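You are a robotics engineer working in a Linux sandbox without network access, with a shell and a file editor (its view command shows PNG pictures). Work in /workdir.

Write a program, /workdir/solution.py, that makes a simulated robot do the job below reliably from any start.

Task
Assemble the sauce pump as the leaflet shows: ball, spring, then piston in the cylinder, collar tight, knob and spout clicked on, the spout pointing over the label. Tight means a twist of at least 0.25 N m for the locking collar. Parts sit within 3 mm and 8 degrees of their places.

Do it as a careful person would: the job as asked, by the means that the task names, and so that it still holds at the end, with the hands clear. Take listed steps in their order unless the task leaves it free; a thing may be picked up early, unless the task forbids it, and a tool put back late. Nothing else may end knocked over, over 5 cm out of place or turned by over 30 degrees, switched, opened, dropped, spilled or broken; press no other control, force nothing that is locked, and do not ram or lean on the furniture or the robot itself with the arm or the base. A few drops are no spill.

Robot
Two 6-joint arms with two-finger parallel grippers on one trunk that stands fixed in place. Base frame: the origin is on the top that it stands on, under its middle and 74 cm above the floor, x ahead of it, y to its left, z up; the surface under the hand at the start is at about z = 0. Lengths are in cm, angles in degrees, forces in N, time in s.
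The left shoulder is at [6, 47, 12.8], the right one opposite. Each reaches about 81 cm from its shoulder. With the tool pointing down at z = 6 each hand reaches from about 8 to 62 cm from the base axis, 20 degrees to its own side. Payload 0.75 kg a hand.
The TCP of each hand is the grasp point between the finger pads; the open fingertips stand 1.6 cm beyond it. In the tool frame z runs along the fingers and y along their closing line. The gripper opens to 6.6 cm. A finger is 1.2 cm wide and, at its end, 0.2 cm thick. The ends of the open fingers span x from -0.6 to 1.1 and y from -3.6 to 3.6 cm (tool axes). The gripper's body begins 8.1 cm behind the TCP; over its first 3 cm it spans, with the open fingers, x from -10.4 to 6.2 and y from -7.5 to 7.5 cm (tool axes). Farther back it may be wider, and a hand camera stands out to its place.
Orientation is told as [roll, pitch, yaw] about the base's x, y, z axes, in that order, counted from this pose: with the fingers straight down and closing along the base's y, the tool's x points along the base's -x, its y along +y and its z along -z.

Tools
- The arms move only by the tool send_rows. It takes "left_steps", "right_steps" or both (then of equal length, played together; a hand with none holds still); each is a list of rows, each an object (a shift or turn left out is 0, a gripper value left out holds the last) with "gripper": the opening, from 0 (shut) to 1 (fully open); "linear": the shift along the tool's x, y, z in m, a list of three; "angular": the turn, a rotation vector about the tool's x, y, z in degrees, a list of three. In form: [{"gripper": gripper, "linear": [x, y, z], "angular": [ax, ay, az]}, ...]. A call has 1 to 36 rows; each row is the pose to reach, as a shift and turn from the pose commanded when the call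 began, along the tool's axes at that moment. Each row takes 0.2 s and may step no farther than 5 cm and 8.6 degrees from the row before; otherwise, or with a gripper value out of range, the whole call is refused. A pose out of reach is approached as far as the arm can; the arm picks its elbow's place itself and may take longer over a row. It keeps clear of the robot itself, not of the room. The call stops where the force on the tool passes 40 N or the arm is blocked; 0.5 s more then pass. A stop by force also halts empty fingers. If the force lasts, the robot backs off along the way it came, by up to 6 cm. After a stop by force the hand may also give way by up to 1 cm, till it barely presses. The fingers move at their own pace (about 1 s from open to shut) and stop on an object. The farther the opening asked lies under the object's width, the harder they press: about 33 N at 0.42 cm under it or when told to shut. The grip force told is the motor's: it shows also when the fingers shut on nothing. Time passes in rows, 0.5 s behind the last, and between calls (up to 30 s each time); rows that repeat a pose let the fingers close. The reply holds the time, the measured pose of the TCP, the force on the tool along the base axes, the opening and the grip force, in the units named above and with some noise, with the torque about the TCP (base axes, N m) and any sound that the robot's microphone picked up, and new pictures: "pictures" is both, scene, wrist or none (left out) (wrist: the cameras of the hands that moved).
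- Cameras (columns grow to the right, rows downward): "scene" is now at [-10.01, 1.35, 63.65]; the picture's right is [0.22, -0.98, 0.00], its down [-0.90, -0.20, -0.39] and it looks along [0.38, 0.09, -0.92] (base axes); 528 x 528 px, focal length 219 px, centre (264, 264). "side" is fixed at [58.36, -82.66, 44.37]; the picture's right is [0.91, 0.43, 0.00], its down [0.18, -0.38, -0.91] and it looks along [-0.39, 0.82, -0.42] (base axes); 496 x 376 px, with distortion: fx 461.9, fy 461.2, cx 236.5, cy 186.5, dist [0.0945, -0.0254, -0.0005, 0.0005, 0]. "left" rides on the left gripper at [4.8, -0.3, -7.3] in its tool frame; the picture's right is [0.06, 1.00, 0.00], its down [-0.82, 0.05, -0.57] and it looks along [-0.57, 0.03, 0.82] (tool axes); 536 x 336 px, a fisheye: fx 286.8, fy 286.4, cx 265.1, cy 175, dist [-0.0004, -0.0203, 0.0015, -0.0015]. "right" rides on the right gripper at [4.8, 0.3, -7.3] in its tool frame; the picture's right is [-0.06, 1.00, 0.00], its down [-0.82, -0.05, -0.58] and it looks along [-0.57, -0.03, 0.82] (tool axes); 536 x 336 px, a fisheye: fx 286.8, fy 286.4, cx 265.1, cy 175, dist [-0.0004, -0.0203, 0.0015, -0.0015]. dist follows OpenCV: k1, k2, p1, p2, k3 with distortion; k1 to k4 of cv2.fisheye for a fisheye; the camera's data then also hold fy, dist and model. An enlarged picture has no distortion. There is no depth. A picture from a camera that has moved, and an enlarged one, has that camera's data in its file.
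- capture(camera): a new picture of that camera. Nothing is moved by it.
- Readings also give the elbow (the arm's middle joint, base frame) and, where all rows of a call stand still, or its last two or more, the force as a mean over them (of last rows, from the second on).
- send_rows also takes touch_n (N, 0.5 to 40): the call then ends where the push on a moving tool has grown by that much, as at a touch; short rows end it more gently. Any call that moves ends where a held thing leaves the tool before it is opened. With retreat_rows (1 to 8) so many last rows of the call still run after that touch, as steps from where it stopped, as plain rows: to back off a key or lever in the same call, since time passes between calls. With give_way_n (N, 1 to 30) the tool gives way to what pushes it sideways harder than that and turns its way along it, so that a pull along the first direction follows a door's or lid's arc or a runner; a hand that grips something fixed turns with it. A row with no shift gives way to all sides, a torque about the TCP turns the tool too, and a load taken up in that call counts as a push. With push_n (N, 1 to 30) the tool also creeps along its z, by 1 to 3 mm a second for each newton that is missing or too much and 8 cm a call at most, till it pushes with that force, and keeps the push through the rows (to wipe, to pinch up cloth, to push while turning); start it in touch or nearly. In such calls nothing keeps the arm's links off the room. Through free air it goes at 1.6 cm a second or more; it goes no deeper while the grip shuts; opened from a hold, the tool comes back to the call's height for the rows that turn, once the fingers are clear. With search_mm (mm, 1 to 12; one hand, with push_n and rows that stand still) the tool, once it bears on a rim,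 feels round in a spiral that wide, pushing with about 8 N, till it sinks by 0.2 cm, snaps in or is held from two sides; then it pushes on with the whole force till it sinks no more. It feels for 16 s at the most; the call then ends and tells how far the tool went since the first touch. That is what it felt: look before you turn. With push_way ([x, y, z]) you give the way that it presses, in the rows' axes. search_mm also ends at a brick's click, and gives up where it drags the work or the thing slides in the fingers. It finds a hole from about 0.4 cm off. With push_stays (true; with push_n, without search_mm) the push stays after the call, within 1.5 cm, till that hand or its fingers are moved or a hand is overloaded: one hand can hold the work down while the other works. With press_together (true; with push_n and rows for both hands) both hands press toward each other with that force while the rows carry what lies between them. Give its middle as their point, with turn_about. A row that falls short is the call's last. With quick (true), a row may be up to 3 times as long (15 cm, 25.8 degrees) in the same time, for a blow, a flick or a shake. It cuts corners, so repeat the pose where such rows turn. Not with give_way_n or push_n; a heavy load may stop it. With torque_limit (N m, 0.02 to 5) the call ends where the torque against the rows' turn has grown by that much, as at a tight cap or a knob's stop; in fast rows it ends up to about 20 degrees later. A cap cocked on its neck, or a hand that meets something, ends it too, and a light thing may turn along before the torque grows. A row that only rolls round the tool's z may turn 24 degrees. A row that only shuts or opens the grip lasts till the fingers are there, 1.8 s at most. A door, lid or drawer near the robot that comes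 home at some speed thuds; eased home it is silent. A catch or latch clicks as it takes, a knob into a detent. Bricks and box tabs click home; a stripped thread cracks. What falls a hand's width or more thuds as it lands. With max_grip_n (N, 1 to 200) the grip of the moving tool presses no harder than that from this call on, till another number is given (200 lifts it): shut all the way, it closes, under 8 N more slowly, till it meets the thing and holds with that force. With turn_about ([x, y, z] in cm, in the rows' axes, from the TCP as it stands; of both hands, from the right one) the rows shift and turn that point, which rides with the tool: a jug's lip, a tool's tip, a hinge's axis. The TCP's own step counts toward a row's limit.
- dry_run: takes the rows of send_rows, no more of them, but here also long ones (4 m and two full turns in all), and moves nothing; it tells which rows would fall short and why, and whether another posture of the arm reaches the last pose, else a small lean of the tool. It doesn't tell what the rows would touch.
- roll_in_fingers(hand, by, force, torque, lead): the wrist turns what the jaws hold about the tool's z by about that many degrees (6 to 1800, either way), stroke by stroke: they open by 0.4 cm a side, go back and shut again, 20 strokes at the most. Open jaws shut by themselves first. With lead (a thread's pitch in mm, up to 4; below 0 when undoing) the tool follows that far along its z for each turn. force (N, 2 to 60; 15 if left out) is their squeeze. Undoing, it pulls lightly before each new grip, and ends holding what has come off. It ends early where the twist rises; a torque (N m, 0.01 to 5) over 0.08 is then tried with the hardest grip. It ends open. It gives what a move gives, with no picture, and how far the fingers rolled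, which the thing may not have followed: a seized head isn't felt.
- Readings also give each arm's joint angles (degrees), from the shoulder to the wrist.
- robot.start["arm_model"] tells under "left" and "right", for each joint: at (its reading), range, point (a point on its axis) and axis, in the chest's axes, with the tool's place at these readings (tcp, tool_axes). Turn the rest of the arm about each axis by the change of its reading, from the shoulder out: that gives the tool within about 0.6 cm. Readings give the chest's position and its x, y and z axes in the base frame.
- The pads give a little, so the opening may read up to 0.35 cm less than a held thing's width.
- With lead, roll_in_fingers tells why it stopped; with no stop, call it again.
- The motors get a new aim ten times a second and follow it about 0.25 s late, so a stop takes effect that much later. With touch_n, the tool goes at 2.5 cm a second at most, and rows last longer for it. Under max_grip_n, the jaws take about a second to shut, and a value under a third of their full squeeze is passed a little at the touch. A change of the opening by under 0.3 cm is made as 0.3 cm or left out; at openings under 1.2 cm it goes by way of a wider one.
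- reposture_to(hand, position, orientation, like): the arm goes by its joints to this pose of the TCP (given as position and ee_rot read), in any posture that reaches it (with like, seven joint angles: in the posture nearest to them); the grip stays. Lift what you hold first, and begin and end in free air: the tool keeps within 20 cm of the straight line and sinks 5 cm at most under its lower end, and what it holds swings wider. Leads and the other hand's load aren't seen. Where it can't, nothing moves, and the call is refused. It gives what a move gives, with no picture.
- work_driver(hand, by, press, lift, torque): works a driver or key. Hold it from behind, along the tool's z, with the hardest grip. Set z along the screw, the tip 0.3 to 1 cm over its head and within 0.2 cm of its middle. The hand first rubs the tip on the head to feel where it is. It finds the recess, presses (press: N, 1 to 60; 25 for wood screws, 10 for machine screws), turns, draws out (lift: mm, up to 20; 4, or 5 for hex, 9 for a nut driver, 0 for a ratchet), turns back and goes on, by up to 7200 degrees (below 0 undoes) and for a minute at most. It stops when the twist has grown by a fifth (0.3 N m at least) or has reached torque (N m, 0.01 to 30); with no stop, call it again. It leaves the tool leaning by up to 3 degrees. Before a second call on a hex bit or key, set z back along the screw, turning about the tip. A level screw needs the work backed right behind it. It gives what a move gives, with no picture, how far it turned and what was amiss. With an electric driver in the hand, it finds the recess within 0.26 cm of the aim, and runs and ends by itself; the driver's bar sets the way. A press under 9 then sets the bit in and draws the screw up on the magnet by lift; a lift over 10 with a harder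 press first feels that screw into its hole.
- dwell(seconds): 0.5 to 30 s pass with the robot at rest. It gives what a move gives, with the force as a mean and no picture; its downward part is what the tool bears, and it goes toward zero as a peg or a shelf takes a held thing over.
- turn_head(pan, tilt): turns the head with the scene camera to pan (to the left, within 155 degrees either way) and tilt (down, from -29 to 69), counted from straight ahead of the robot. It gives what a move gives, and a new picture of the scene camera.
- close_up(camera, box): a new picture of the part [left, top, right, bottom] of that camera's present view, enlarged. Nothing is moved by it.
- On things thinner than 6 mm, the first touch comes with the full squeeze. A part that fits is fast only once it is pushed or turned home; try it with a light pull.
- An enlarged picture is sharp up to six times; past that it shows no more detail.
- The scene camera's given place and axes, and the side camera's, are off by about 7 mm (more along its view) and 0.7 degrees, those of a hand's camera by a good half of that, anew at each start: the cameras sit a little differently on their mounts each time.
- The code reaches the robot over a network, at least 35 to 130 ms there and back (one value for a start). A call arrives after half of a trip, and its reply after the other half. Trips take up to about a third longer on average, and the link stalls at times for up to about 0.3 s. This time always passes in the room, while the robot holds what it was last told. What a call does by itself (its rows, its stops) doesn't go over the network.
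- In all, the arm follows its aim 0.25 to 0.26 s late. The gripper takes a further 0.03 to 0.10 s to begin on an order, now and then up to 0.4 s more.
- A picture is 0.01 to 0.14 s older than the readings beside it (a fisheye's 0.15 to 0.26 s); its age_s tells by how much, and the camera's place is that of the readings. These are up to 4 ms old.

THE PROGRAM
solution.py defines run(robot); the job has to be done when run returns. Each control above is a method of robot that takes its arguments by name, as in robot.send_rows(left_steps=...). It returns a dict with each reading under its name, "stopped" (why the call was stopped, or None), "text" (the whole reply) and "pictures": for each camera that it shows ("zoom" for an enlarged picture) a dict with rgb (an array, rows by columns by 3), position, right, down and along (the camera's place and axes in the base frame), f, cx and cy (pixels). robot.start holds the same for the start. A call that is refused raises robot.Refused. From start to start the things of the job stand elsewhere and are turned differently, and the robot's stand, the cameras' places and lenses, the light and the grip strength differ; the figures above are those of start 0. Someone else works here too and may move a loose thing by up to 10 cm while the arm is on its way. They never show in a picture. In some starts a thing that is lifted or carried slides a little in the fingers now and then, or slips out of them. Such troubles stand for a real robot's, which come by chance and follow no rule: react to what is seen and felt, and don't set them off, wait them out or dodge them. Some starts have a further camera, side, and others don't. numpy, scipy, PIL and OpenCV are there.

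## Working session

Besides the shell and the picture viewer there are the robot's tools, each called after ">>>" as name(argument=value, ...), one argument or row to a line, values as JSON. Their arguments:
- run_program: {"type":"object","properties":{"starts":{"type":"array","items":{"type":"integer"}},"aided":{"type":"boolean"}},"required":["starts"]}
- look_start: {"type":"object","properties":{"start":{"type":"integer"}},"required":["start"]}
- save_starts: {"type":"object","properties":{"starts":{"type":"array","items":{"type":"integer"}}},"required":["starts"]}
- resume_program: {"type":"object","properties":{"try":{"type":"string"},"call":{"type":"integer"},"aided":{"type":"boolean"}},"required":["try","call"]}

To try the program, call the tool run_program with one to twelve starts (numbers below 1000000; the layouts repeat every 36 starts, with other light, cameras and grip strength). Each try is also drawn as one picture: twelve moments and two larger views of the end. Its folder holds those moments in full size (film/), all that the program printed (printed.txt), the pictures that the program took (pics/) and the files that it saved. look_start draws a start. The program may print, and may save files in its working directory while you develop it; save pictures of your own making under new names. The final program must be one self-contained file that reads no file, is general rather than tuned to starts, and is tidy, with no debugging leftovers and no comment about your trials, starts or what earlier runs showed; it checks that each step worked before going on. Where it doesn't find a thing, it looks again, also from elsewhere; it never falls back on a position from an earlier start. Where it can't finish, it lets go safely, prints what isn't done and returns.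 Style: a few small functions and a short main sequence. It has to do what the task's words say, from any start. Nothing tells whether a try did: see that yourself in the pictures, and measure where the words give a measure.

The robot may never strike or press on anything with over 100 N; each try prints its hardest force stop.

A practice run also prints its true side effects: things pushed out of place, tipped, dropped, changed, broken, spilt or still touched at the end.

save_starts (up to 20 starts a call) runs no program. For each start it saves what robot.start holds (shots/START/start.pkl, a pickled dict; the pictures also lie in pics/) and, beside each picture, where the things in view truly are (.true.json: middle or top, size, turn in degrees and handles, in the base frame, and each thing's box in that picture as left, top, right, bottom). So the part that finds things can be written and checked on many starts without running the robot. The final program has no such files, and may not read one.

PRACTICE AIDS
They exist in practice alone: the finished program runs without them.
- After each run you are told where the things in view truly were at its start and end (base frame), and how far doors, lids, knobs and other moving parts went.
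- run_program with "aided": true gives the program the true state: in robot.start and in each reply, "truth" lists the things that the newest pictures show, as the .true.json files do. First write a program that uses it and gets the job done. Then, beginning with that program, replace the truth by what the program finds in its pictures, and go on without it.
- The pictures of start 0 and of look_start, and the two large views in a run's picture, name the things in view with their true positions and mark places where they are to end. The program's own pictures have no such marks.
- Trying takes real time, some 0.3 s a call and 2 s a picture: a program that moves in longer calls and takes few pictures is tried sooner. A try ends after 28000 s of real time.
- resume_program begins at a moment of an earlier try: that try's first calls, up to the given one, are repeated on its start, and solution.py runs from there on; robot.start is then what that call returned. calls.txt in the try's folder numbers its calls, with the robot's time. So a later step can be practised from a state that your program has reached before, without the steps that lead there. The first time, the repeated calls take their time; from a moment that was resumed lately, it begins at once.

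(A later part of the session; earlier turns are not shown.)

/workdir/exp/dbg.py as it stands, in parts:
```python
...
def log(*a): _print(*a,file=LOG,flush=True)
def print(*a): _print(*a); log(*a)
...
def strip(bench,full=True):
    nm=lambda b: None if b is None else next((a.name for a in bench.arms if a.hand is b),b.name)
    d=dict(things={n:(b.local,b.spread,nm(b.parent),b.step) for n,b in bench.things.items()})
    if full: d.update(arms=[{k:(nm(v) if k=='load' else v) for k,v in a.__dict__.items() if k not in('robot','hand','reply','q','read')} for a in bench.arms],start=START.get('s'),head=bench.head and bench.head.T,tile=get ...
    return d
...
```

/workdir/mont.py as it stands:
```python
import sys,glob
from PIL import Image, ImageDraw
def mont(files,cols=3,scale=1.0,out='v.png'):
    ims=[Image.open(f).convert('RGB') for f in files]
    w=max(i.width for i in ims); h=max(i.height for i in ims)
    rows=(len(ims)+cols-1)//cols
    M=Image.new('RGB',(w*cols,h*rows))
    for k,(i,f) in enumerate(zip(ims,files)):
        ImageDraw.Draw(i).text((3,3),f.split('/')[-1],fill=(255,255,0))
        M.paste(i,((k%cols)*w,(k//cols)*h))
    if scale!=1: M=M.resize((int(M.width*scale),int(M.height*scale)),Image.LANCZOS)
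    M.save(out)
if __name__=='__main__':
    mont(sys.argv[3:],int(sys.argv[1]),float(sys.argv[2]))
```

>>> run_program(
  starts=[0,1,2,3,4,5,7,8,9,10,11,12],
  aided=true,
)

```text
start 0: the program ran to its end; ended at 332 s after 195 calls; force stops 0; side effects: none; picture: runs/034_start0/film.png
truly, at the start (base frame, cm): sauce pump stand middle [37.2, -12.0, 4.3], turned -108.0 degrees; sauce jar middle [13.8, 3.4, 4.3], turned -94.0 degrees; pump lid middle [25.9, 42.4, 1.6], turned 153.0 degrees; pump cylinder middle [17.7, -24.4, 5.4], turned 126.0 degrees; valve ball middle [28.5, -28.0, 2.8], turned -90.0 degrees; pump spring middle [24.4, -12.4, 2.4], turned 117.0 degrees; pump piston middle [6.7, -25.3, 3.9], turned -130.0 degrees; locking collar middle [47.6, 21.6, 1.4], turned -48.0 degrees; plunger knob middle [35.1, 3.9, 1.4], turned -126.0 degrees; pump spout middle [39.0, -28.3, 0.9], turned 104.0 degrees; leaflet middle [59.9, -23.9, 13.3], turned -92.0 degrees
truly, at the end (base frame, cm): sauce pump stand middle [37.2, -12.0, 4.3], turned -108.0 degrees; sauce jar middle [22.8, -25.7, 6.5], turned 0.0 degrees; pump lid middle [25.9, 42.4, 1.6], turned 153.0 degrees; pump cylinder middle [10.5, -23.6, 1.6], turned 66.0 degrees; valve ball middle [18.2, -54.9, 0.8], turned -109.0 degrees; pump spring middle [24.4, -12.4, 2.4], turned 117.0 degrees; pump piston middle [6.7, -25.3, 3.9], turned -130.0 degrees; locking collar middle [47.6, 21.6, 1.4], turned -48.0 degrees; plunger knob middle [35.1, 3.9, 1.4], turned -126.0 degrees; pump spout middle [39.0, -28.3, 0.9], turned 104.0 degrees; tined rotor middle [31.0, 85.5, 6.1], turned -90.0 degrees
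Trouble: the jar or the stand is not to be seen.
Trouble: the jar or the stand is not to be seen.
Trouble: the jar or the stand is not to be seen.
Trouble: the right arm was stopped: stopped in row 5 (right hand): the held thing left the tool; the commanded pose is now the measured one.
Trouble: the jar is not where it was.
Trouble: the jar is not where it was.
Not done: fitting the jar, fitting the lid, fitting the cylinder, fitting the ball, fitting the spring, fitting the piston, fitting the collar, tightening the collar, fitting the knob, fitting the spout.

start 1: the program ran to its end; ended at 1270 s after 820 calls; force stops 0; side effects: none; picture: runs/034_start1/film.png
truly, at the start (base frame, cm): sauce pump stand middle [28.9, -4.5, 4.3], turned -5.0 degrees; sauce jar middle [14.0, 6.9, 4.3], turned -174.0 degrees; pump lid middle [8.8, 25.3, 1.6], turned 26.0 degrees; pump cylinder middle [15.7, -18.3, 5.4], turned -136.0 degrees; valve ball middle [23.5, -28.0, 2.8], turned -90.0 degrees; pump spring middle [10.9, -10.2, 2.4], turned -13.0 degrees; pump piston middle [33.1, -28.2, 3.9], turned -160.0 degrees; locking collar middle [26.5, 47.0, 1.4], turned 162.0 degrees; plunger knob middle [25.5, 33.8, 1.4], turned 25.0 degrees; pump spout middle [11.7, -27.5, 0.9], turned -134.0 degrees; leaflet middle [47.8, -20.3, 13.3], turned -94.0 degrees
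truly, at the end (base frame, cm): sauce pump stand middle [29.1, -4.7, 4.3], turned -3.0 degrees; sauce jar middle [29.1, -4.8, 5.7], turned 176.0 degrees; pump lid middle [29.2, -4.7, 10.9], turned -4.0 degrees; pump cylinder middle [29.3, -2.9, 8.2], turned 176.0 degrees; valve ball middle [29.3, -2.9, 4.0], turned -60.0 degrees; pump spring middle [29.2, -2.9, 7.6], turned -116.0 degrees; pump piston middle [29.4, -2.9, 13.9], turned -120.0 degrees; locking collar middle [29.3, -2.9, 12.8], turned 11.0 degrees; plunger knob middle [29.4, -2.9, 18.1], turned -70.0 degrees; pump spout middle [28.7, -11.2, 13.5], turned -4.0 degrees; tined rotor middle [26.0, 85.5, 6.1], turned -90.0 degrees
Trouble: the lid does not go in.
Trouble: the spring does not go in.
Trouble: the spring does not go in.
Trouble: the spring sits badly in the fingers.
Trouble: the spout sits badly in the fingers.
Trouble: the spout is not where it was.
The pump is assembled.

start 2: the program ran to its end; ended at 635 s after 427 calls; force stops 0; side effects: none; picture: runs/034_start2/film.png
truly, at the start (base frame, cm): sauce pump stand middle [18.7, -4.7, 4.3], turned -101.0 degrees; sauce jar middle [44.4, 0.7, 4.3], turned -142.0 degrees; pump lid middle [33.6, 20.2, 1.6], turned -153.0 degrees; pump cylinder middle [20.0, -17.0, 5.4], turned -163.0 degrees; valve ball middle [28.5, -28.0, 2.8], turned -90.0 degrees; pump spring middle [19.8, -41.9, 2.4], turned -157.0 degrees; pump piston middle [39.3, -18.2, 3.9], turned 140.0 degrees; locking collar middle [15.9, 8.3, 1.4], turned 117.0 degrees; plunger knob middle [33.3, 43.6, 1.4], turned 7.0 degrees; pump spout middle [35.2, -37.1, 0.9], turned -15.0 degrees; leaflet middle [53.8, -34.0, 13.3], turned -93.0 degrees
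truly, at the end (base frame, cm): sauce pump stand middle [24.4, -4.4, 4.3], turned -102.0 degrees; sauce jar middle [23.9, -4.4, 9.5], turned -101.0 degrees; pump lid middle [23.2, 10.7, 1.8], turned 68.0 degrees; pump cylinder middle [20.0, -17.0, 5.4], turned -163.0 degrees; valve ball middle [28.5, -28.0, 2.8], turned -90.0 degrees; pump spring middle [19.8, -41.9, 2.4], turned -157.0 degrees; pump piston middle [39.3, -18.2, 3.9], turned 140.0 degrees; locking collar middle [15.7, 8.3, 1.4], turned 114.0 degrees; plunger knob middle [33.3, 43.6, 1.4], turned 7.0 degrees; pump spout middle [35.2, -37.1, 0.9], turned -15.0 degrees; tined rotor middle [31.0, 85.5, 6.1], turned -90.0 degrees; leaflet middle [53.8, -34.0, 13.3], turned -93.0 degrees
Trouble: the jar does not go in.
Trouble: the jar does not go in.
Trouble: the jar does not go in.
The jar was let go in its seat and is nowhere on the table, but cannot be seen there.
Trouble: the left arm was stopped: stopped in row 1 (left hand): the held thing left the tool; the commanded pose is now the measured one.
Trouble: the lid is not where it was.
Trouble: the lid is not where it was.
Trouble: the lid is not where it was.
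Trouble: the lid is not where it was.
Trouble: the lid is not where it was.
Not done: fitting the lid, fitting the cylinder, fitting the ball, fitting the spring, fitting the piston, fitting the collar, tightening the collar, fitting the knob, fitting the spout.

start 3: the program ran to its end; ended at 1313 s after 844 calls; force stops 6, the hardest at 40 N; side effects: pump spout is still touched; picture: runs/034_start3/film.png
truly, at the start (base frame, cm): sauce pump stand middle [27.3, -7.3, 4.3], turned -79.0 degrees; sauce jar middle [27.7, 9.1, 4.3], turned 20.0 degrees; pump lid middle [25.7, 29.2, 1.6], turned -3.0 degrees; pump cylinder middle [43.9, -5.5, 5.4], turned -112.0 degrees; valve ball middle [28.5, -28.0, 2.8], turned -90.0 degrees; pump spring middle [42.0, -26.2, 2.4], turned -15.0 degrees; pump piston middle [43.2, -11.3, 3.9], turned 168.0 degrees; locking collar middle [50.1, 7.0, 1.4], turned 6.0 degrees; plunger knob middle [25.3, 48.7, 1.4], turned 87.0 degrees; pump spout middle [39.6, -18.5, 0.9], turned -80.0 degrees; leaflet middle [58.3, -30.7, 13.3], turned -90.0 degrees
truly, at the end (base frame, cm): sauce pump stand middle [27.3, -7.3, 4.3], turned -79.0 degrees; sauce jar middle [27.2, -7.2, 5.7], turned -79.0 degrees; pump lid middle [26.8, -60.7, 22.5], turned -60.0 degrees; pump cylinder middle [25.8, -62.3, 19.9], turned -81.0 degrees; pump spring middle [25.4, -62.6, 19.6], turned -56.0 degrees; pump piston middle [30.0, -59.0, 22.0], turned 164.0 degrees; locking collar middle [29.1, -59.7, 21.7], turned -63.0 degrees; plunger knob middle [33.1, -56.6, 23.6], turned -59.0 degrees; pump spout middle [25.8, -59.2, 29.2], turned -56.0 degrees; tined rotor middle [31.0, 85.5, 6.1], turned -90.0 degrees; leaflet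 middle [58.3, -30.7, 13.3], turned -90.0 degrees
Trouble: the spout does not sit right.
Trouble: the spout or the lid is not to be seen.
Trouble: the spout or the lid is not to be seen.
Trouble: the spout or the lid is not to be seen.
Trouble: the spout or the lid is not to be seen.
Trouble: the spout or the lid is not to be seen.
Trouble: the right arm was stopped: stopped in row 3 (right hand): the force on the tool passed its limit at 40 N (the readings are from after the stop); the commanded pose is now the measured one.
Trouble: the right arm was stopped: stopped in row 2 (right hand): the force on the tool passed its limit at 40 N (the readings are from after the stop); the commanded pose is now the measured one.
Trouble: the right arm was stopped: stopped in row 2 (right hand): the force on the tool passed its limit at 40 N (the readings are from after the stop); the commanded pose is now the measured one.
Trouble: the right arm was stopped: stopped in row 5 (right hand): the force on the tool passed its limit at 40 N (the readings are from after the stop); the commanded pose is now the measured one.
Trouble: the right arm was stopped: stopped in row 3 (right hand): the force on the tool passed its limit at 40 N (the readings are from after the stop); the commanded pose is now the measured one.
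Trouble: the right arm was stopped: stopped in row 4 (right hand): the force on the tool passed its limit at 40 N (the readings are from after the stop); the commanded pose is now the measured one.
Not done: fitting the spout.

start 4: the program ran to its end; ended at 1129 s after 775 calls; force stops 0; side effects: none; picture: runs/034_start4/film.png
truly, at the start (base frame, cm): sauce pump stand middle [11.8, -26.0, 4.3], turned 19.0 degrees; sauce jar middle [19.0, -3.3, 4.3], turned -49.0 degrees; pump lid middle [40.8, -3.2, 1.6], turned 96.0 degrees; pump cylinder middle [42.9, -44.6, 5.4], turned 58.0 degrees; valve ball middle [28.5, -28.0, 2.8], turned -90.0 degrees; pump spring middle [42.2, -35.7, 2.4], turned -138.0 degrees; pump piston middle [36.1, -15.5, 3.9], turned -180.0 degrees; locking collar middle [26.6, 11.6, 1.4], turned -163.0 degrees; plunger knob middle [14.3, 20.0, 1.4], turned -99.0 degrees; pump spout middle [25.4, -53.6, 0.9], turned 65.0 degrees; leaflet middle [60.0, -27.2, 13.3], turned -90.0 degrees
truly, at the end (base frame, cm): sauce pump stand middle [15.7, -28.5, 4.3], turned 19.0 degrees; sauce jar middle [15.7, -28.4, 5.7], turned 19.0 degrees; pump lid middle [15.7, -28.3, 10.9], turned 18.0 degrees; pump cylinder middle [15.1, -26.6, 8.2], turned 100.0 degrees; pump spring middle [15.1, -26.7, 7.6], turned -147.0 degrees; pump piston middle [15.2, -26.7, 13.9], turned -150.0 degrees; locking collar middle [15.1, -26.6, 12.8], turned 135.0 degrees; plunger knob middle [15.2, -26.7, 18.1], turned -94.0 degrees; pump spout middle [17.7, -34.5, 13.5], turned 19.0 degrees; tined rotor middle [31.0, 85.5, 6.1], turned -90.0 degrees
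Trouble: the ball or the cylinder is not to be seen.
Trouble: the ball or the cylinder is not to be seen.
Trouble: the right arm finds no free way.
Trouble: the right arm finds no free way.
Trouble: the right arm finds no free way.
The pump is assembled.

start 5: the program ran to its end; ended at 1332 s after 770 calls; force stops 0; side effects: none; picture: runs/034_start5/film.png
truly, at the start (base frame, cm): sauce pump stand middle [22.0, 4.6, 4.3], turned -167.0 degrees; sauce jar middle [16.7, -21.2, 4.3], turned 157.0 degrees; pump lid middle [27.3, 24.3, 1.6], turned 114.0 degrees; pump cylinder middle [40.1, -22.4, 5.4], turned 5.0 degrees; valve ball middle [28.5, -28.0, 2.8], turned -90.0 degrees; pump spring middle [12.2, -35.4, 2.4], turned -23.0 degrees; pump piston middle [28.3, -7.3, 3.9], turned -35.0 degrees; locking collar middle [6.5, 32.1, 1.4], turned 85.0 degrees; plunger knob middle [34.6, 43.2, 1.4], turned 30.0 degrees; pump spout middle [25.8, -34.4, 1.4], turned 113.0 degrees; leaflet middle [54.1, -24.8, 13.3], turned -88.0 degrees
truly, at the end (base frame, cm): sauce pump stand middle [22.0, 4.5, 4.3], turned -167.0 degrees; sauce jar middle [22.1, 4.4, 5.7], turned 11.0 degrees; pump lid middle [22.2, 4.4, 10.9], turned -170.0 degrees; pump cylinder middle [22.5, 2.6, 8.2], turned 60.0 degrees; valve ball middle [22.5, 2.6, 4.0], turned -4.0 degrees; pump piston middle [22.4, 2.5, 13.9], turned -26.0 degrees; locking collar middle [22.5, 2.6, 12.8], turned 129.0 degrees; plunger knob middle [22.3, 2.5, 18.1], turned -4.0 degrees; pump spout middle [26.0, -10.1, 0.9], turned 50.0 degrees; tined rotor middle [31.0, 85.5, 6.1], turned -90.0 degrees; leaflet middle [54.1, -24.8, 13.3], turned -88.0 degrees
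Trouble: the ball or the cylinder is not to be seen.
Trouble: the knob is not where it was.
Trouble: the spout is not where it was.
Trouble: the spout is not where it was.
Trouble: the spout is not where it was.
Trouble: the spout is not where it was.
Trouble: the spout is not where it was.
Trouble: the spout sits badly in the fingers.
Not done: fitting the spout.

start 7: the program ran to its end; ended at 1159 s after 788 calls; force stops 0; side effects: none; picture: runs/034_start7/film.png
truly, at the start (base frame, cm): sauce pump stand middle [20.3, -3.0, 4.3], turned 60.0 degrees; sauce jar middle [43.8, 1.8, 4.3], turned -148.0 degrees; pump lid middle [26.3, 29.4, 1.6], turned -68.0 degrees; pump cylinder middle [14.6, -20.0, 5.4], turned 53.0 degrees; valve ball middle [28.5, -28.0, 2.8], turned -90.0 degrees; pump spring middle [38.3, -16.6, 2.4], turned -155.0 degrees; pump piston middle [41.8, -21.2, 3.9], turned 18.0 degrees; locking collar middle [24.3, 11.0, 1.4], turned -166.0 degrees; plunger knob middle [34.3, 17.0, 1.4], turned -161.0 degrees; pump spout middle [20.5, -31.6, 0.9], turned -20.0 degrees; leaflet middle [58.8, -31.1, 13.3], turned -89.0 degrees
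truly, at the end (base frame, cm): sauce pump stand middle [20.3, -3.0, 4.3], turned 60.0 degrees; sauce jar middle [20.4, -3.1, 5.7], turned -121.0 degrees; pump lid middle [20.5, -3.0, 10.9], turned 60.0 degrees; pump cylinder middle [18.9, -2.0, 8.2], turned 68.0 degrees; valve ball middle [18.9, -2.0, 4.0], turned 11.0 degrees; pump spring middle [18.9, -2.0, 7.6], turned 24.0 degrees; pump piston middle [18.9, -2.1, 13.9], turned 117.0 degrees; locking collar middle [18.9, -2.0, 12.8], turned 165.0 degrees; plunger knob middle [18.8, -2.1, 18.1], turned 78.0 degrees; pump spout middle [26.1, -6.2, 13.5], turned 60.0 degrees; tined rotor middle [31.0, 85.5, 6.1], turned -90.0 degrees; leaflet middle [58.8, -31.1, 13.3], turned -89.0 degrees
Trouble: the lid does not go in.
Trouble: the lid does not go in.
Trouble: the lid does not go in.
Trouble: the ball or the cylinder is not to be seen.
Trouble: the right arm was stopped: stopped in row 2 (right hand): the held thing left the tool; the commanded pose is now the measured one.
Trouble: the right arm finds no free way.
The pump is assembled.

start 8: the program ran to its end; ended at 1029 s after 628 calls; force stops 0; side effects: none; picture: runs/034_start8/film.png
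truly, at the start (base frame, cm): sauce pump stand middle [18.6, -9.7, 4.3], turned -7.0 degrees; sauce jar middle [29.8, 7.0, 4.3], turned -101.0 degrees; pump lid middle [16.7, 25.2, 1.6], turned -111.0 degrees; pump cylinder middle [49.9, -0.3, 5.4], turned 135.0 degrees; valve ball middle [28.5, -28.0, 2.8], turned -90.0 degrees; pump spring middle [35.0, -42.6, 2.4], turned -121.0 degrees; pump piston middle [45.6, -14.0, 3.9], turned -130.0 degrees; locking collar middle [53.1, 21.5, 1.4], turned -87.0 degrees; plunger knob middle [29.1, 19.4, 1.4], turned -171.0 degrees; pump spout middle [24.5, -43.0, 4.3], turned 178.0 degrees; leaflet middle [51.5, -40.7, 13.3], turned -88.0 degrees
truly, at the end (base frame, cm): sauce pump stand middle [18.7, -9.9, 4.3], turned -7.0 degrees; sauce jar middle [18.7, -9.9, 5.7], turned -9.0 degrees; pump lid middle [18.8, -10.0, 10.9], turned -10.0 degrees; pump cylinder middle [19.0, -8.3, 8.2], turned -171.0 degrees; valve ball middle [19.0, -8.3, 4.0], turned -69.0 degrees; pump spring middle [19.0, -8.3, 7.6], turned 10.0 degrees; pump piston middle [19.0, -8.2, 13.9], turned 180.0 degrees; locking collar middle [19.1, -8.2, 12.8], turned -146.0 degrees; plunger knob middle [19.0, -8.3, 18.1], turned -163.0 degrees; pump spout middle [17.8, -16.4, 13.5], turned -8.0 degrees; leaflet middle [51.5, -40.7, 13.3], turned -88.0 degrees; tined rotor middle [31.0, 85.5, 6.1], turned -90.0 degrees
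Trouble: the spring does not go in.
Trouble: the spout is not where it was.
The pump is assembled.

start 9: the program ran to its end; ended at 448 s after 302 calls; force stops 0; side effects: none; picture: runs/034_start9/film.png
truly, at the start (base frame, cm): sauce pump stand middle [21.9, -1.1, 4.3], turned 162.0 degrees; sauce jar middle [24.3, 15.5, 4.3], turned -95.0 degrees; pump lid middle [22.9, 34.5, 1.6], turned -7.0 degrees; pump cylinder middle [12.3, -14.3, 5.4], turned 12.0 degrees; valve ball middle [23.5, -23.0, 2.8], turned -90.0 degrees; pump spring middle [19.3, -21.8, 2.4], turned 142.0 degrees; pump piston middle [35.2, -12.8, 3.9], turned -126.0 degrees; locking collar middle [5.0, 18.2, 1.4], turned -94.0 degrees; plunger knob middle [42.1, 38.9, 1.4], turned -118.0 degrees; pump spout middle [33.5, -21.6, 0.9], turned 131.0 degrees; leaflet middle [52.7, -22.0, 13.3], turned -82.0 degrees
truly, at the end (base frame, cm): sauce pump stand middle [21.9, -1.1, 4.3], turned 162.0 degrees; sauce jar middle [32.8, 19.7, 4.3], turned -45.0 degrees; pump lid middle [22.9, 34.5, 1.6], turned -7.0 degrees; pump cylinder middle [12.3, -14.3, 5.4], turned 12.0 degrees; valve ball middle [23.5, -23.0, 2.8], turned -90.0 degrees; pump spring middle [19.3, -21.8, 2.4], turned 142.0 degrees; pump piston middle [35.2, -12.8, 3.9], turned -126.0 degrees; locking collar middle [5.0, 18.2, 1.4], turned -94.0 degrees; plunger knob middle [42.1, 38.9, 1.4], turned -118.0 degrees; pump spout middle [33.5, -21.6, 0.9], turned 131.0 degrees
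Trouble: the jar does not go in.
Trouble: the jar does not go in.
Trouble: the jar does not go in.
Trouble: the jar does not go in.
Trouble: the jar does not go in.
Trouble: the jar or the stand is not to be seen.
Not done: fitting the jar, fitting the lid, fitting the cylinder, fitting the ball, fitting the spring, fitting the piston, fitting the collar, tightening the collar, fitting the knob, fitting the spout.

start 10: the program ran to its end; ended at 751 s after 496 calls; force stops 0; side effects: none; picture: runs/034_start10/film.png
truly, at the start (base frame, cm): sauce pump stand middle [17.2, -20.2, 4.3], turned -132.0 degrees; sauce jar middle [12.3, 15.8, 4.3], turned -21.0 degrees; pump lid middle [28.5, 36.2, 1.6], turned -81.0 degrees; pump cylinder middle [37.6, -34.7, 5.4], turned 41.0 degrees; valve ball middle [28.5, -18.0, 2.8], turned -90.0 degrees; pump spring middle [21.9, -7.4, 2.4], turned -56.0 degrees; pump piston middle [34.7, -12.5, 3.9], turned -106.0 degrees; locking collar middle [28.3, 24.7, 1.4], turned -63.0 degrees; plunger knob middle [52.6, 31.3, 1.4], turned 77.0 degrees; pump spout middle [35.5, -7.1, 0.9], turned -100.0 degrees; leaflet middle [58.3, -18.5, 13.3], turned -94.0 degrees
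truly, at the end (base frame, cm): sauce pump stand middle [15.1, -29.3, 4.3], turned -134.0 degrees; sauce jar middle [15.0, -29.3, 5.7], turned 45.0 degrees; pump lid middle [15.0, -29.3, 10.9], turned -136.0 degrees; pump cylinder middle [37.6, -34.7, 5.4], turned 41.0 degrees; valve ball middle [28.5, -18.0, 2.8], turned -90.0 degrees; pump spring middle [21.9, -7.4, 2.4], turned -56.0 degrees; pump piston middle [34.7, -12.5, 3.9], turned -106.0 degrees; locking collar middle [28.3, 24.7, 1.4], turned -63.0 degrees; plunger knob middle [52.6, 31.3, 1.4], turned 77.0 degrees; pump spout middle [35.5, -7.1, 0.9], turned -100.0 degrees; tined rotor middle [31.0, 95.5, 6.1], turned -90.0 degrees
Trouble: the stand is not where it was.
Trouble: the lid does not sit right.
Trouble: the lid does not sit right.
Trouble: the lid does not go in.
Trouble: the lid does not sit right.
Trouble: the lid does not sit right.
Trouble: the lid does not sit right.
Not done: fitting the lid, fitting the cylinder, fitting the ball, fitting the spring, fitting the piston, fitting the collar, tightening the collar, fitting the knob, fitting the spout.

start 11: the program ran to its end; ended at 433 s after 313 calls; force stops 0; side effects: none; picture: runs/034_start11/film.png
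truly, at the start (base frame, cm): sauce pump stand middle [29.5, -6.6, 4.3], turned -88.0 degrees; sauce jar middle [22.5, 10.2, 4.3], turned 50.0 degrees; pump lid middle [10.7, 29.7, 1.6], turned 134.0 degrees; pump cylinder middle [41.7, -16.1, 5.4], turned 21.0 degrees; valve ball middle [28.5, -28.0, 2.8], turned -90.0 degrees; pump spring middle [18.6, -35.5, 2.4], turned -9.0 degrees; pump piston middle [11.5, -12.3, 3.9], turned -60.0 degrees; locking collar middle [35.3, 41.8, 1.4], turned 71.0 degrees; plunger knob middle [43.3, 18.6, 1.4], turned 146.0 degrees; pump spout middle [35.5, -29.7, 0.9], turned -113.0 degrees; leaflet middle [57.7, -27.3, 13.3], turned -92.0 degrees
truly, at the end (base frame, cm): sauce pump stand middle [29.5, -6.6, 4.3], turned -88.0 degrees; sauce jar middle [16.0, -24.8, 4.3], turned 90.0 degrees; pump lid middle [10.7, 29.7, 1.6], turned 134.0 degrees; pump cylinder middle [41.7, -16.1, 5.4], turned 21.0 degrees; valve ball middle [28.5, -28.0, 2.8], turned -90.0 degrees; pump spring middle [18.6, -35.5, 2.4], turned -9.0 degrees; pump piston middle [11.5, -12.3, 3.9], turned -60.0 degrees; locking collar middle [35.3, 41.8, 1.4], turned 71.0 degrees; plunger knob middle [43.3, 18.6, 1.4], turned 146.0 degrees; pump spout middle [35.5, -29.7, 0.9], turned -113.0 degrees; tined rotor middle [31.0, 85.5, 6.1], turned -90.0 degrees
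Trouble: the jar does not go in.
Trouble: the jar does not go in.
Trouble: the jar does not go in.
Trouble: the jar does not go in.
Trouble: the jar does not go in.
Trouble: the jar does not go in.
Not done: fitting the jar, fitting the lid, fitting the cylinder, fitting the ball, fitting the spring, fitting the piston, fitting the collar, tightening the collar, fitting the knob, fitting the spout.

start 12: the program ran to its end; ended at 499 s after 289 calls; force stops 0; side effects: none; picture: runs/034_start12/film.png
truly, at the start (base frame, cm): sauce pump stand middle [19.3, -4.4, 4.3], turned 126.0 degrees; sauce jar middle [37.0, -11.9, 4.3], turned -162.0 degrees; pump lid middle [23.5, 14.9, 1.6], turned 98.0 degrees; pump cylinder middle [18.8, -41.4, 5.4], turned -7.0 degrees; valve ball middle [28.5, -28.0, 2.8], turned -90.0 degrees; pump spring middle [38.3, -37.3, 2.4], turned -109.0 degrees; pump piston middle [11.3, -25.4, 3.9], turned -60.0 degrees; locking collar middle [12.9, 29.2, 1.4], turned -103.0 degrees; plunger knob middle [49.1, 26.9, 1.4], turned -178.0 degrees; pump spout middle [35.6, -50.9, 0.9], turned -142.0 degrees; leaflet middle [56.1, -24.3, 13.3], turned -89.0 degrees
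truly, at the end (base frame, cm): sauce pump stand middle [19.3, -4.4, 4.3], turned 126.0 degrees; sauce jar middle [19.4, -4.5, 5.7], turned 126.0 degrees; pump lid middle [43.5, 10.1, 1.6], turned -130.0 degrees; pump cylinder middle [18.8, -41.4, 5.4], turned -7.0 degrees; valve ball middle [28.5, -28.0, 2.8], turned -90.0 degrees; pump spring middle [38.3, -37.3, 2.4], turned -109.0 degrees; pump piston middle [11.3, -25.4, 3.9], turned -60.0 degrees; locking collar middle [12.9, 29.2, 1.4], turned -103.0 degrees; plunger knob middle [49.1, 26.9, 1.4], turned -178.0 degrees; pump spout middle [35.6, -50.9, 0.9], turned -142.0 degrees; tined rotor middle [31.0, 85.5, 6.1], turned -90.0 degrees
Trouble: the lid or the jar is not to be seen.
Trouble: the lid or the jar is not to be seen.
Trouble: the lid or the jar is not to be seen.
Trouble: the lid or the jar is not to be seen.
Trouble: the lid or the jar is not to be seen.
Trouble: the lid or the jar is not to be seen.
Not done: fitting the lid, fitting the cylinder, fitting the ball, fitting the spring, fitting the piston, fitting the collar, tightening the collar, fitting the knob, fitting the spout.
```

```bash
cd /workdir; cat > lg.py <<'E'
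import sys,re
# lg.py run from-pattern n [filter]: condensed log
run,pat,n=sys.argv[1],sys.argv[2],int(sys.argv[3]); L=open(f'runs/{run}/log.txt').read().splitlines()
skip=int(sys.argv[5]) if len(sys.argv)>5 else 0
i=[k for k,l in enumerate(L) if re.search(pat,l)][skip]; drop=sys.argv[4] if len(sys.argv)>4 and sys.argv[4] else r'\.travel |close_on\.move|park\.'
out=[]
for l in L[i:]:
    if re.search(drop,l) or l.startswith(('Traceback','  File','    ~','<run_path')) or (l.startswith('    ') and not l.startswith('    #')) or not l.strip(): continue
    l=re.sub(r'\[ +','[',re.sub(r' +',' ',l)).replace(' ]',']').replace("{'max_grip_n': ",'{').replace(' rows1 ',' ')
    l=re.sub(r'(miss|moved|hand)\[(\S+ \S+ \S+) [^\]]*\]',r'\1[\2]',l); l=re.sub(r'(?<![\d])0\.(\d)',r'.\1',l)
    out.append(l[:210])
    if len(out)>=n: break
print('\n'.join(out))
E
python3 lg.py 034_start11 'pick jar' 22; python3 lg.py 034_start9 'pick jar' 16;  python3 lg.py 034_start0 'pick jar' 8
```

```text
 pick jar right seat cost 3.3 w.3 lean 10 [68. 52. 45. -2. 75. 20.]
 #47 r grip {200} moved[-.09 -.05 0.] z18.97 F[5.0, 8.7, 3.3] Mz-.03 w2.6
 look8 #52 close_on r ok hand[-.16 -.04 -.45] jar:.66/106[1.49 .11 -0.]t0/0
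 look9 #54 close_on r ok hand[-.02 -.06 -.06] jar:.78/66[1.53 .08 0.]t1/0
 #60 r grip {200} moved[-.09 -.02 -.1] z8.51 F[1.9, 2.7, 8.6] Mz.02 w.14
 #61 r lift.move rows3 miss[-.02 .01 -.2] p[28.94 5.96 11.31] F[-.2, -.9, -7.7] w.14
 look10 #65 insert r ok hand[-.05 -.36 -.2] stand:.94/33[1.06 -.53 -.03]t0/0 jar:.62/38[.79 -.14 -.12]t2/1
 #66 r insert.move rows5 miss[.13 -.05 -.41] p[37.39 -7.07 19.3] F[-10.8, -14.2, -8.5] w.14
 #67 r insert.lower miss[.12 .04 -.02] p[37.38 -6.99 18.92] F[13.2, 16.8, 4.0] w.14
 #68 r insert.lower miss[-.01 -.05 -.03] p[37.24 -7.07 18.54] F[14.2, 16.2, 3.7] w.14
 #69 r insert.lower miss[.02 .07 .13] p[37.28 -6.95 18.33] F[12.8, 14.3, 4.1] w.14
 #70 r insert.lower miss[-.09 .07 -.04] p[37.17 -6.95 18.02] F[13.3, 14.6, 1.9] w.14
 look11 #71 insert r ok hand[-.04 -.06 -.03] jar:.57/38[.96 -.06 .02]t1/2
 #72 r insert.move miss[-.02 0. .11] p[37.22 -7.02 17.78] F[-7.5, -7.8, -2.4] w.14
 #73 r insert.lower miss[.03 .06 -.07] p[37.28 -6.96 17.36] F[2.4, 2.9, 4.9] w.14
 #74 r insert.lower miss[-.03 .06 -.14] p[37.21 -6.96 16.87] F[13.5, 16.1, 3.5] w.14
 #75 r insert.lower miss[-.06 .03 .37] p[37.19 -6.99 16.89] F[12.8, 15.9, 4.3] w.14
 #76 r insert.lower miss[-.12 .1 .29] p[37.13 -6.92 16.83] F[2.4, 5.2, 8.8] w.14
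 #77 r insert.lower miss[-.08 .13 .33] p[37.16 -6.89 16.81] F[-10.0, -9.9, .6] w.14
 #78 r insert.lower miss[-.02 .14 .25] p[37.22 -6.88 16.72] F[.5, 6.4, 14.3] w.14
Trouble: the jar does not go in.
 #79 l grip {200} moved[-.41 .01 0.] z25.91 F[.4, -.4, -.5] Mz.02 w6.6
 pick jar left seat cost 2.5 w.3 lean 0 [-51. 25. 87. -4. 68. 43.]
 #53 l grip {200} moved[-.03 -.07 -.02] z19.21 F[.8, -.3, 3.9] Mz.05 w2.61
 look8 #56 close_on l ok hand[.11 .07 .55] jar:.53/163[.19 .37 -.01]t0/0
 look9 #59 close_on l ok hand[.14 .18 -.03] jar:.54/174[.16 .13 -0.]t0/0
 #64 l grip {200} moved[.01 -.01 -.11] z8.52 F[3.5, -2.2, 9.4] Mz-.03 w.15
 #65 l lift.move rows3 miss[-.11 .18 -.3] p[30.97 15.18 11.21] F[-1.2, .8, -9.6] w.15
 look10 #69 insert l ok hand[-.27 .01 -.24] stand:.54/73[.4 .48 -.05]t0/0 jar:.61/75[.73 .39 -.07]t1/1
 #70 l insert.move rows4 miss[.13 -.18 .03] p[24.44 5.63 19.5] F[8.1, -17.1, 5.1] w.15
 #71 l insert.move miss[.03 -.06 .24] p[24.33 5.75 19.21] F[6.7, -14.6, 3.7] w.15
 #72 l insert.lower miss[-.02 .05 -.05] p[24.29 5.86 18.81] F[5.9, -16.3, 4.5] w.15
 #73 l insert.lower miss[.1 .08 .04] p[24.4 5.88 18.5] F[7.5, -14.3, 4.0] w.15
 #74 l insert.lower miss[0. .07 -.22] p[24.3 5.88 17.93] F[3.1, -1.5, 5.4] w.15
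 look11 #75 insert l ok hand[.02 .2 -.04] jar:.56/136[.77 .54 -.24]t1/1 stand:.55/37[.43 .3 -.05]t0/0
 #76 l insert.move miss[-.1 -.01 -.37] p[24.19 5.67 17.32] F[-7.2, 14.6, -6.9] w.15
 #77 l insert.move miss[-.03 -.2 .02] p[24.26 5.48 17.71] F[5.0, -10.5, -1.0] w.15
 #78 l insert.move miss[.07 -.04 .11] p[24.36 5.64 17.81] F[3.1, -7.0, -3.5] w.15
 pick jar right seat cost 4.3 w.3 lean 20 [73. 34. 75. 5. 50. -18.]
 #50 r grip {200} moved[-.12 -.07 .01] z18.68 F[3.0, 10.7, 4.6] Mz-.03 w2.61
 look8 #53 close_on r ok hand[.23 .24 .65] jar:.59/112[-.48 -.49 -.02]t0/0
 look9 #56 close_on r ok hand[.07 .01 -.26] jar:.61/103[-.3 -.76 -0.]t0/0
 #62 r grip {200} moved[-.08 .09 .02] z8.69 F[-2.8, -9.2, 1.6] Mz.06 w.12
 #63 r lift.move rows4 miss[.11 -.16 -.52] p[20.16 1.93 13.18] F[1.0, -1.2, -9.4] w.12
 look10 #67 insert r FAIL hand[.13 .06 -.03] stand:.85/86[-.81 -.87 -.08]t0/0 jar:.32/67[-.5 -1.05 -.35]t0/0
Trouble: the jar or the stand is not to be seen.
```

```bash
cd /workdir; python3 mont.py 3 0.8 runs/034_start11/look0{09,10,11}.jpg runs/034_start9/look0{09,10,11}.jpg runs/034_start0/look010.jpg runs/034_start2/look01{3,4}.jpg; grep " insert " runs/034_start2/log.txt | head -2 | cut -c1-200; grep " insert " runs/034_start12/log.txt | sed -n 3,5p | cut -c1-220
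```

```text
 look12 #73 insert r ok hand[ 0.18  0.04  0.3   0.55 -0.39 -0.04] stand:0.97/85[-0.58 -1.05 -0.06]t0/0 jar:0.47/103[-0.04 -1.07 -0.42]t1/1
 look13 #80 insert r ok hand[ 0.05  0.02 -0.16  0.    0.06 -0.03] jar:0.46/103[-0.09 -1.05 -0.39]t0/0 stand:0.48/13[-0.55 -1.06 -0.06]t0/0
 look14 #126 insert l FAIL hand[-0.17 -0.11  0.01 -0.    0.01 -0.  ] jar:0.34/58[ 0.51 -0.16 -0.02]t0/0 stand:0.53/41[ 0.6  -0.2  -0.07]t0/0 lid:0.29/122[-0.02 -0.95  0.96]t0/11
 look15 #151 insert l FAIL hand[-0.16 -0.12  0.01 -0.    0.01 -0.  ] jar:0.36/54[ 0.51 -0.16 -0.02]t0/0 stand:0.11/33[ 0.6  -0.2  -0.07]t0/0 lid:0.28/122[ 0.09 -0.86  1.21]t0/17
 look16 #176 insert l FAIL hand[-0.16 -0.1   0.    0.    0.01 -0.  ] jar:0.30/47[ 0.51 -0.16 -0.02]t0/0 stand:0.24/34[ 0.6  -0.2  -0.07]t0/0 lid:0.22/121[ 0.06 -0.94  1.23]t0/18
```

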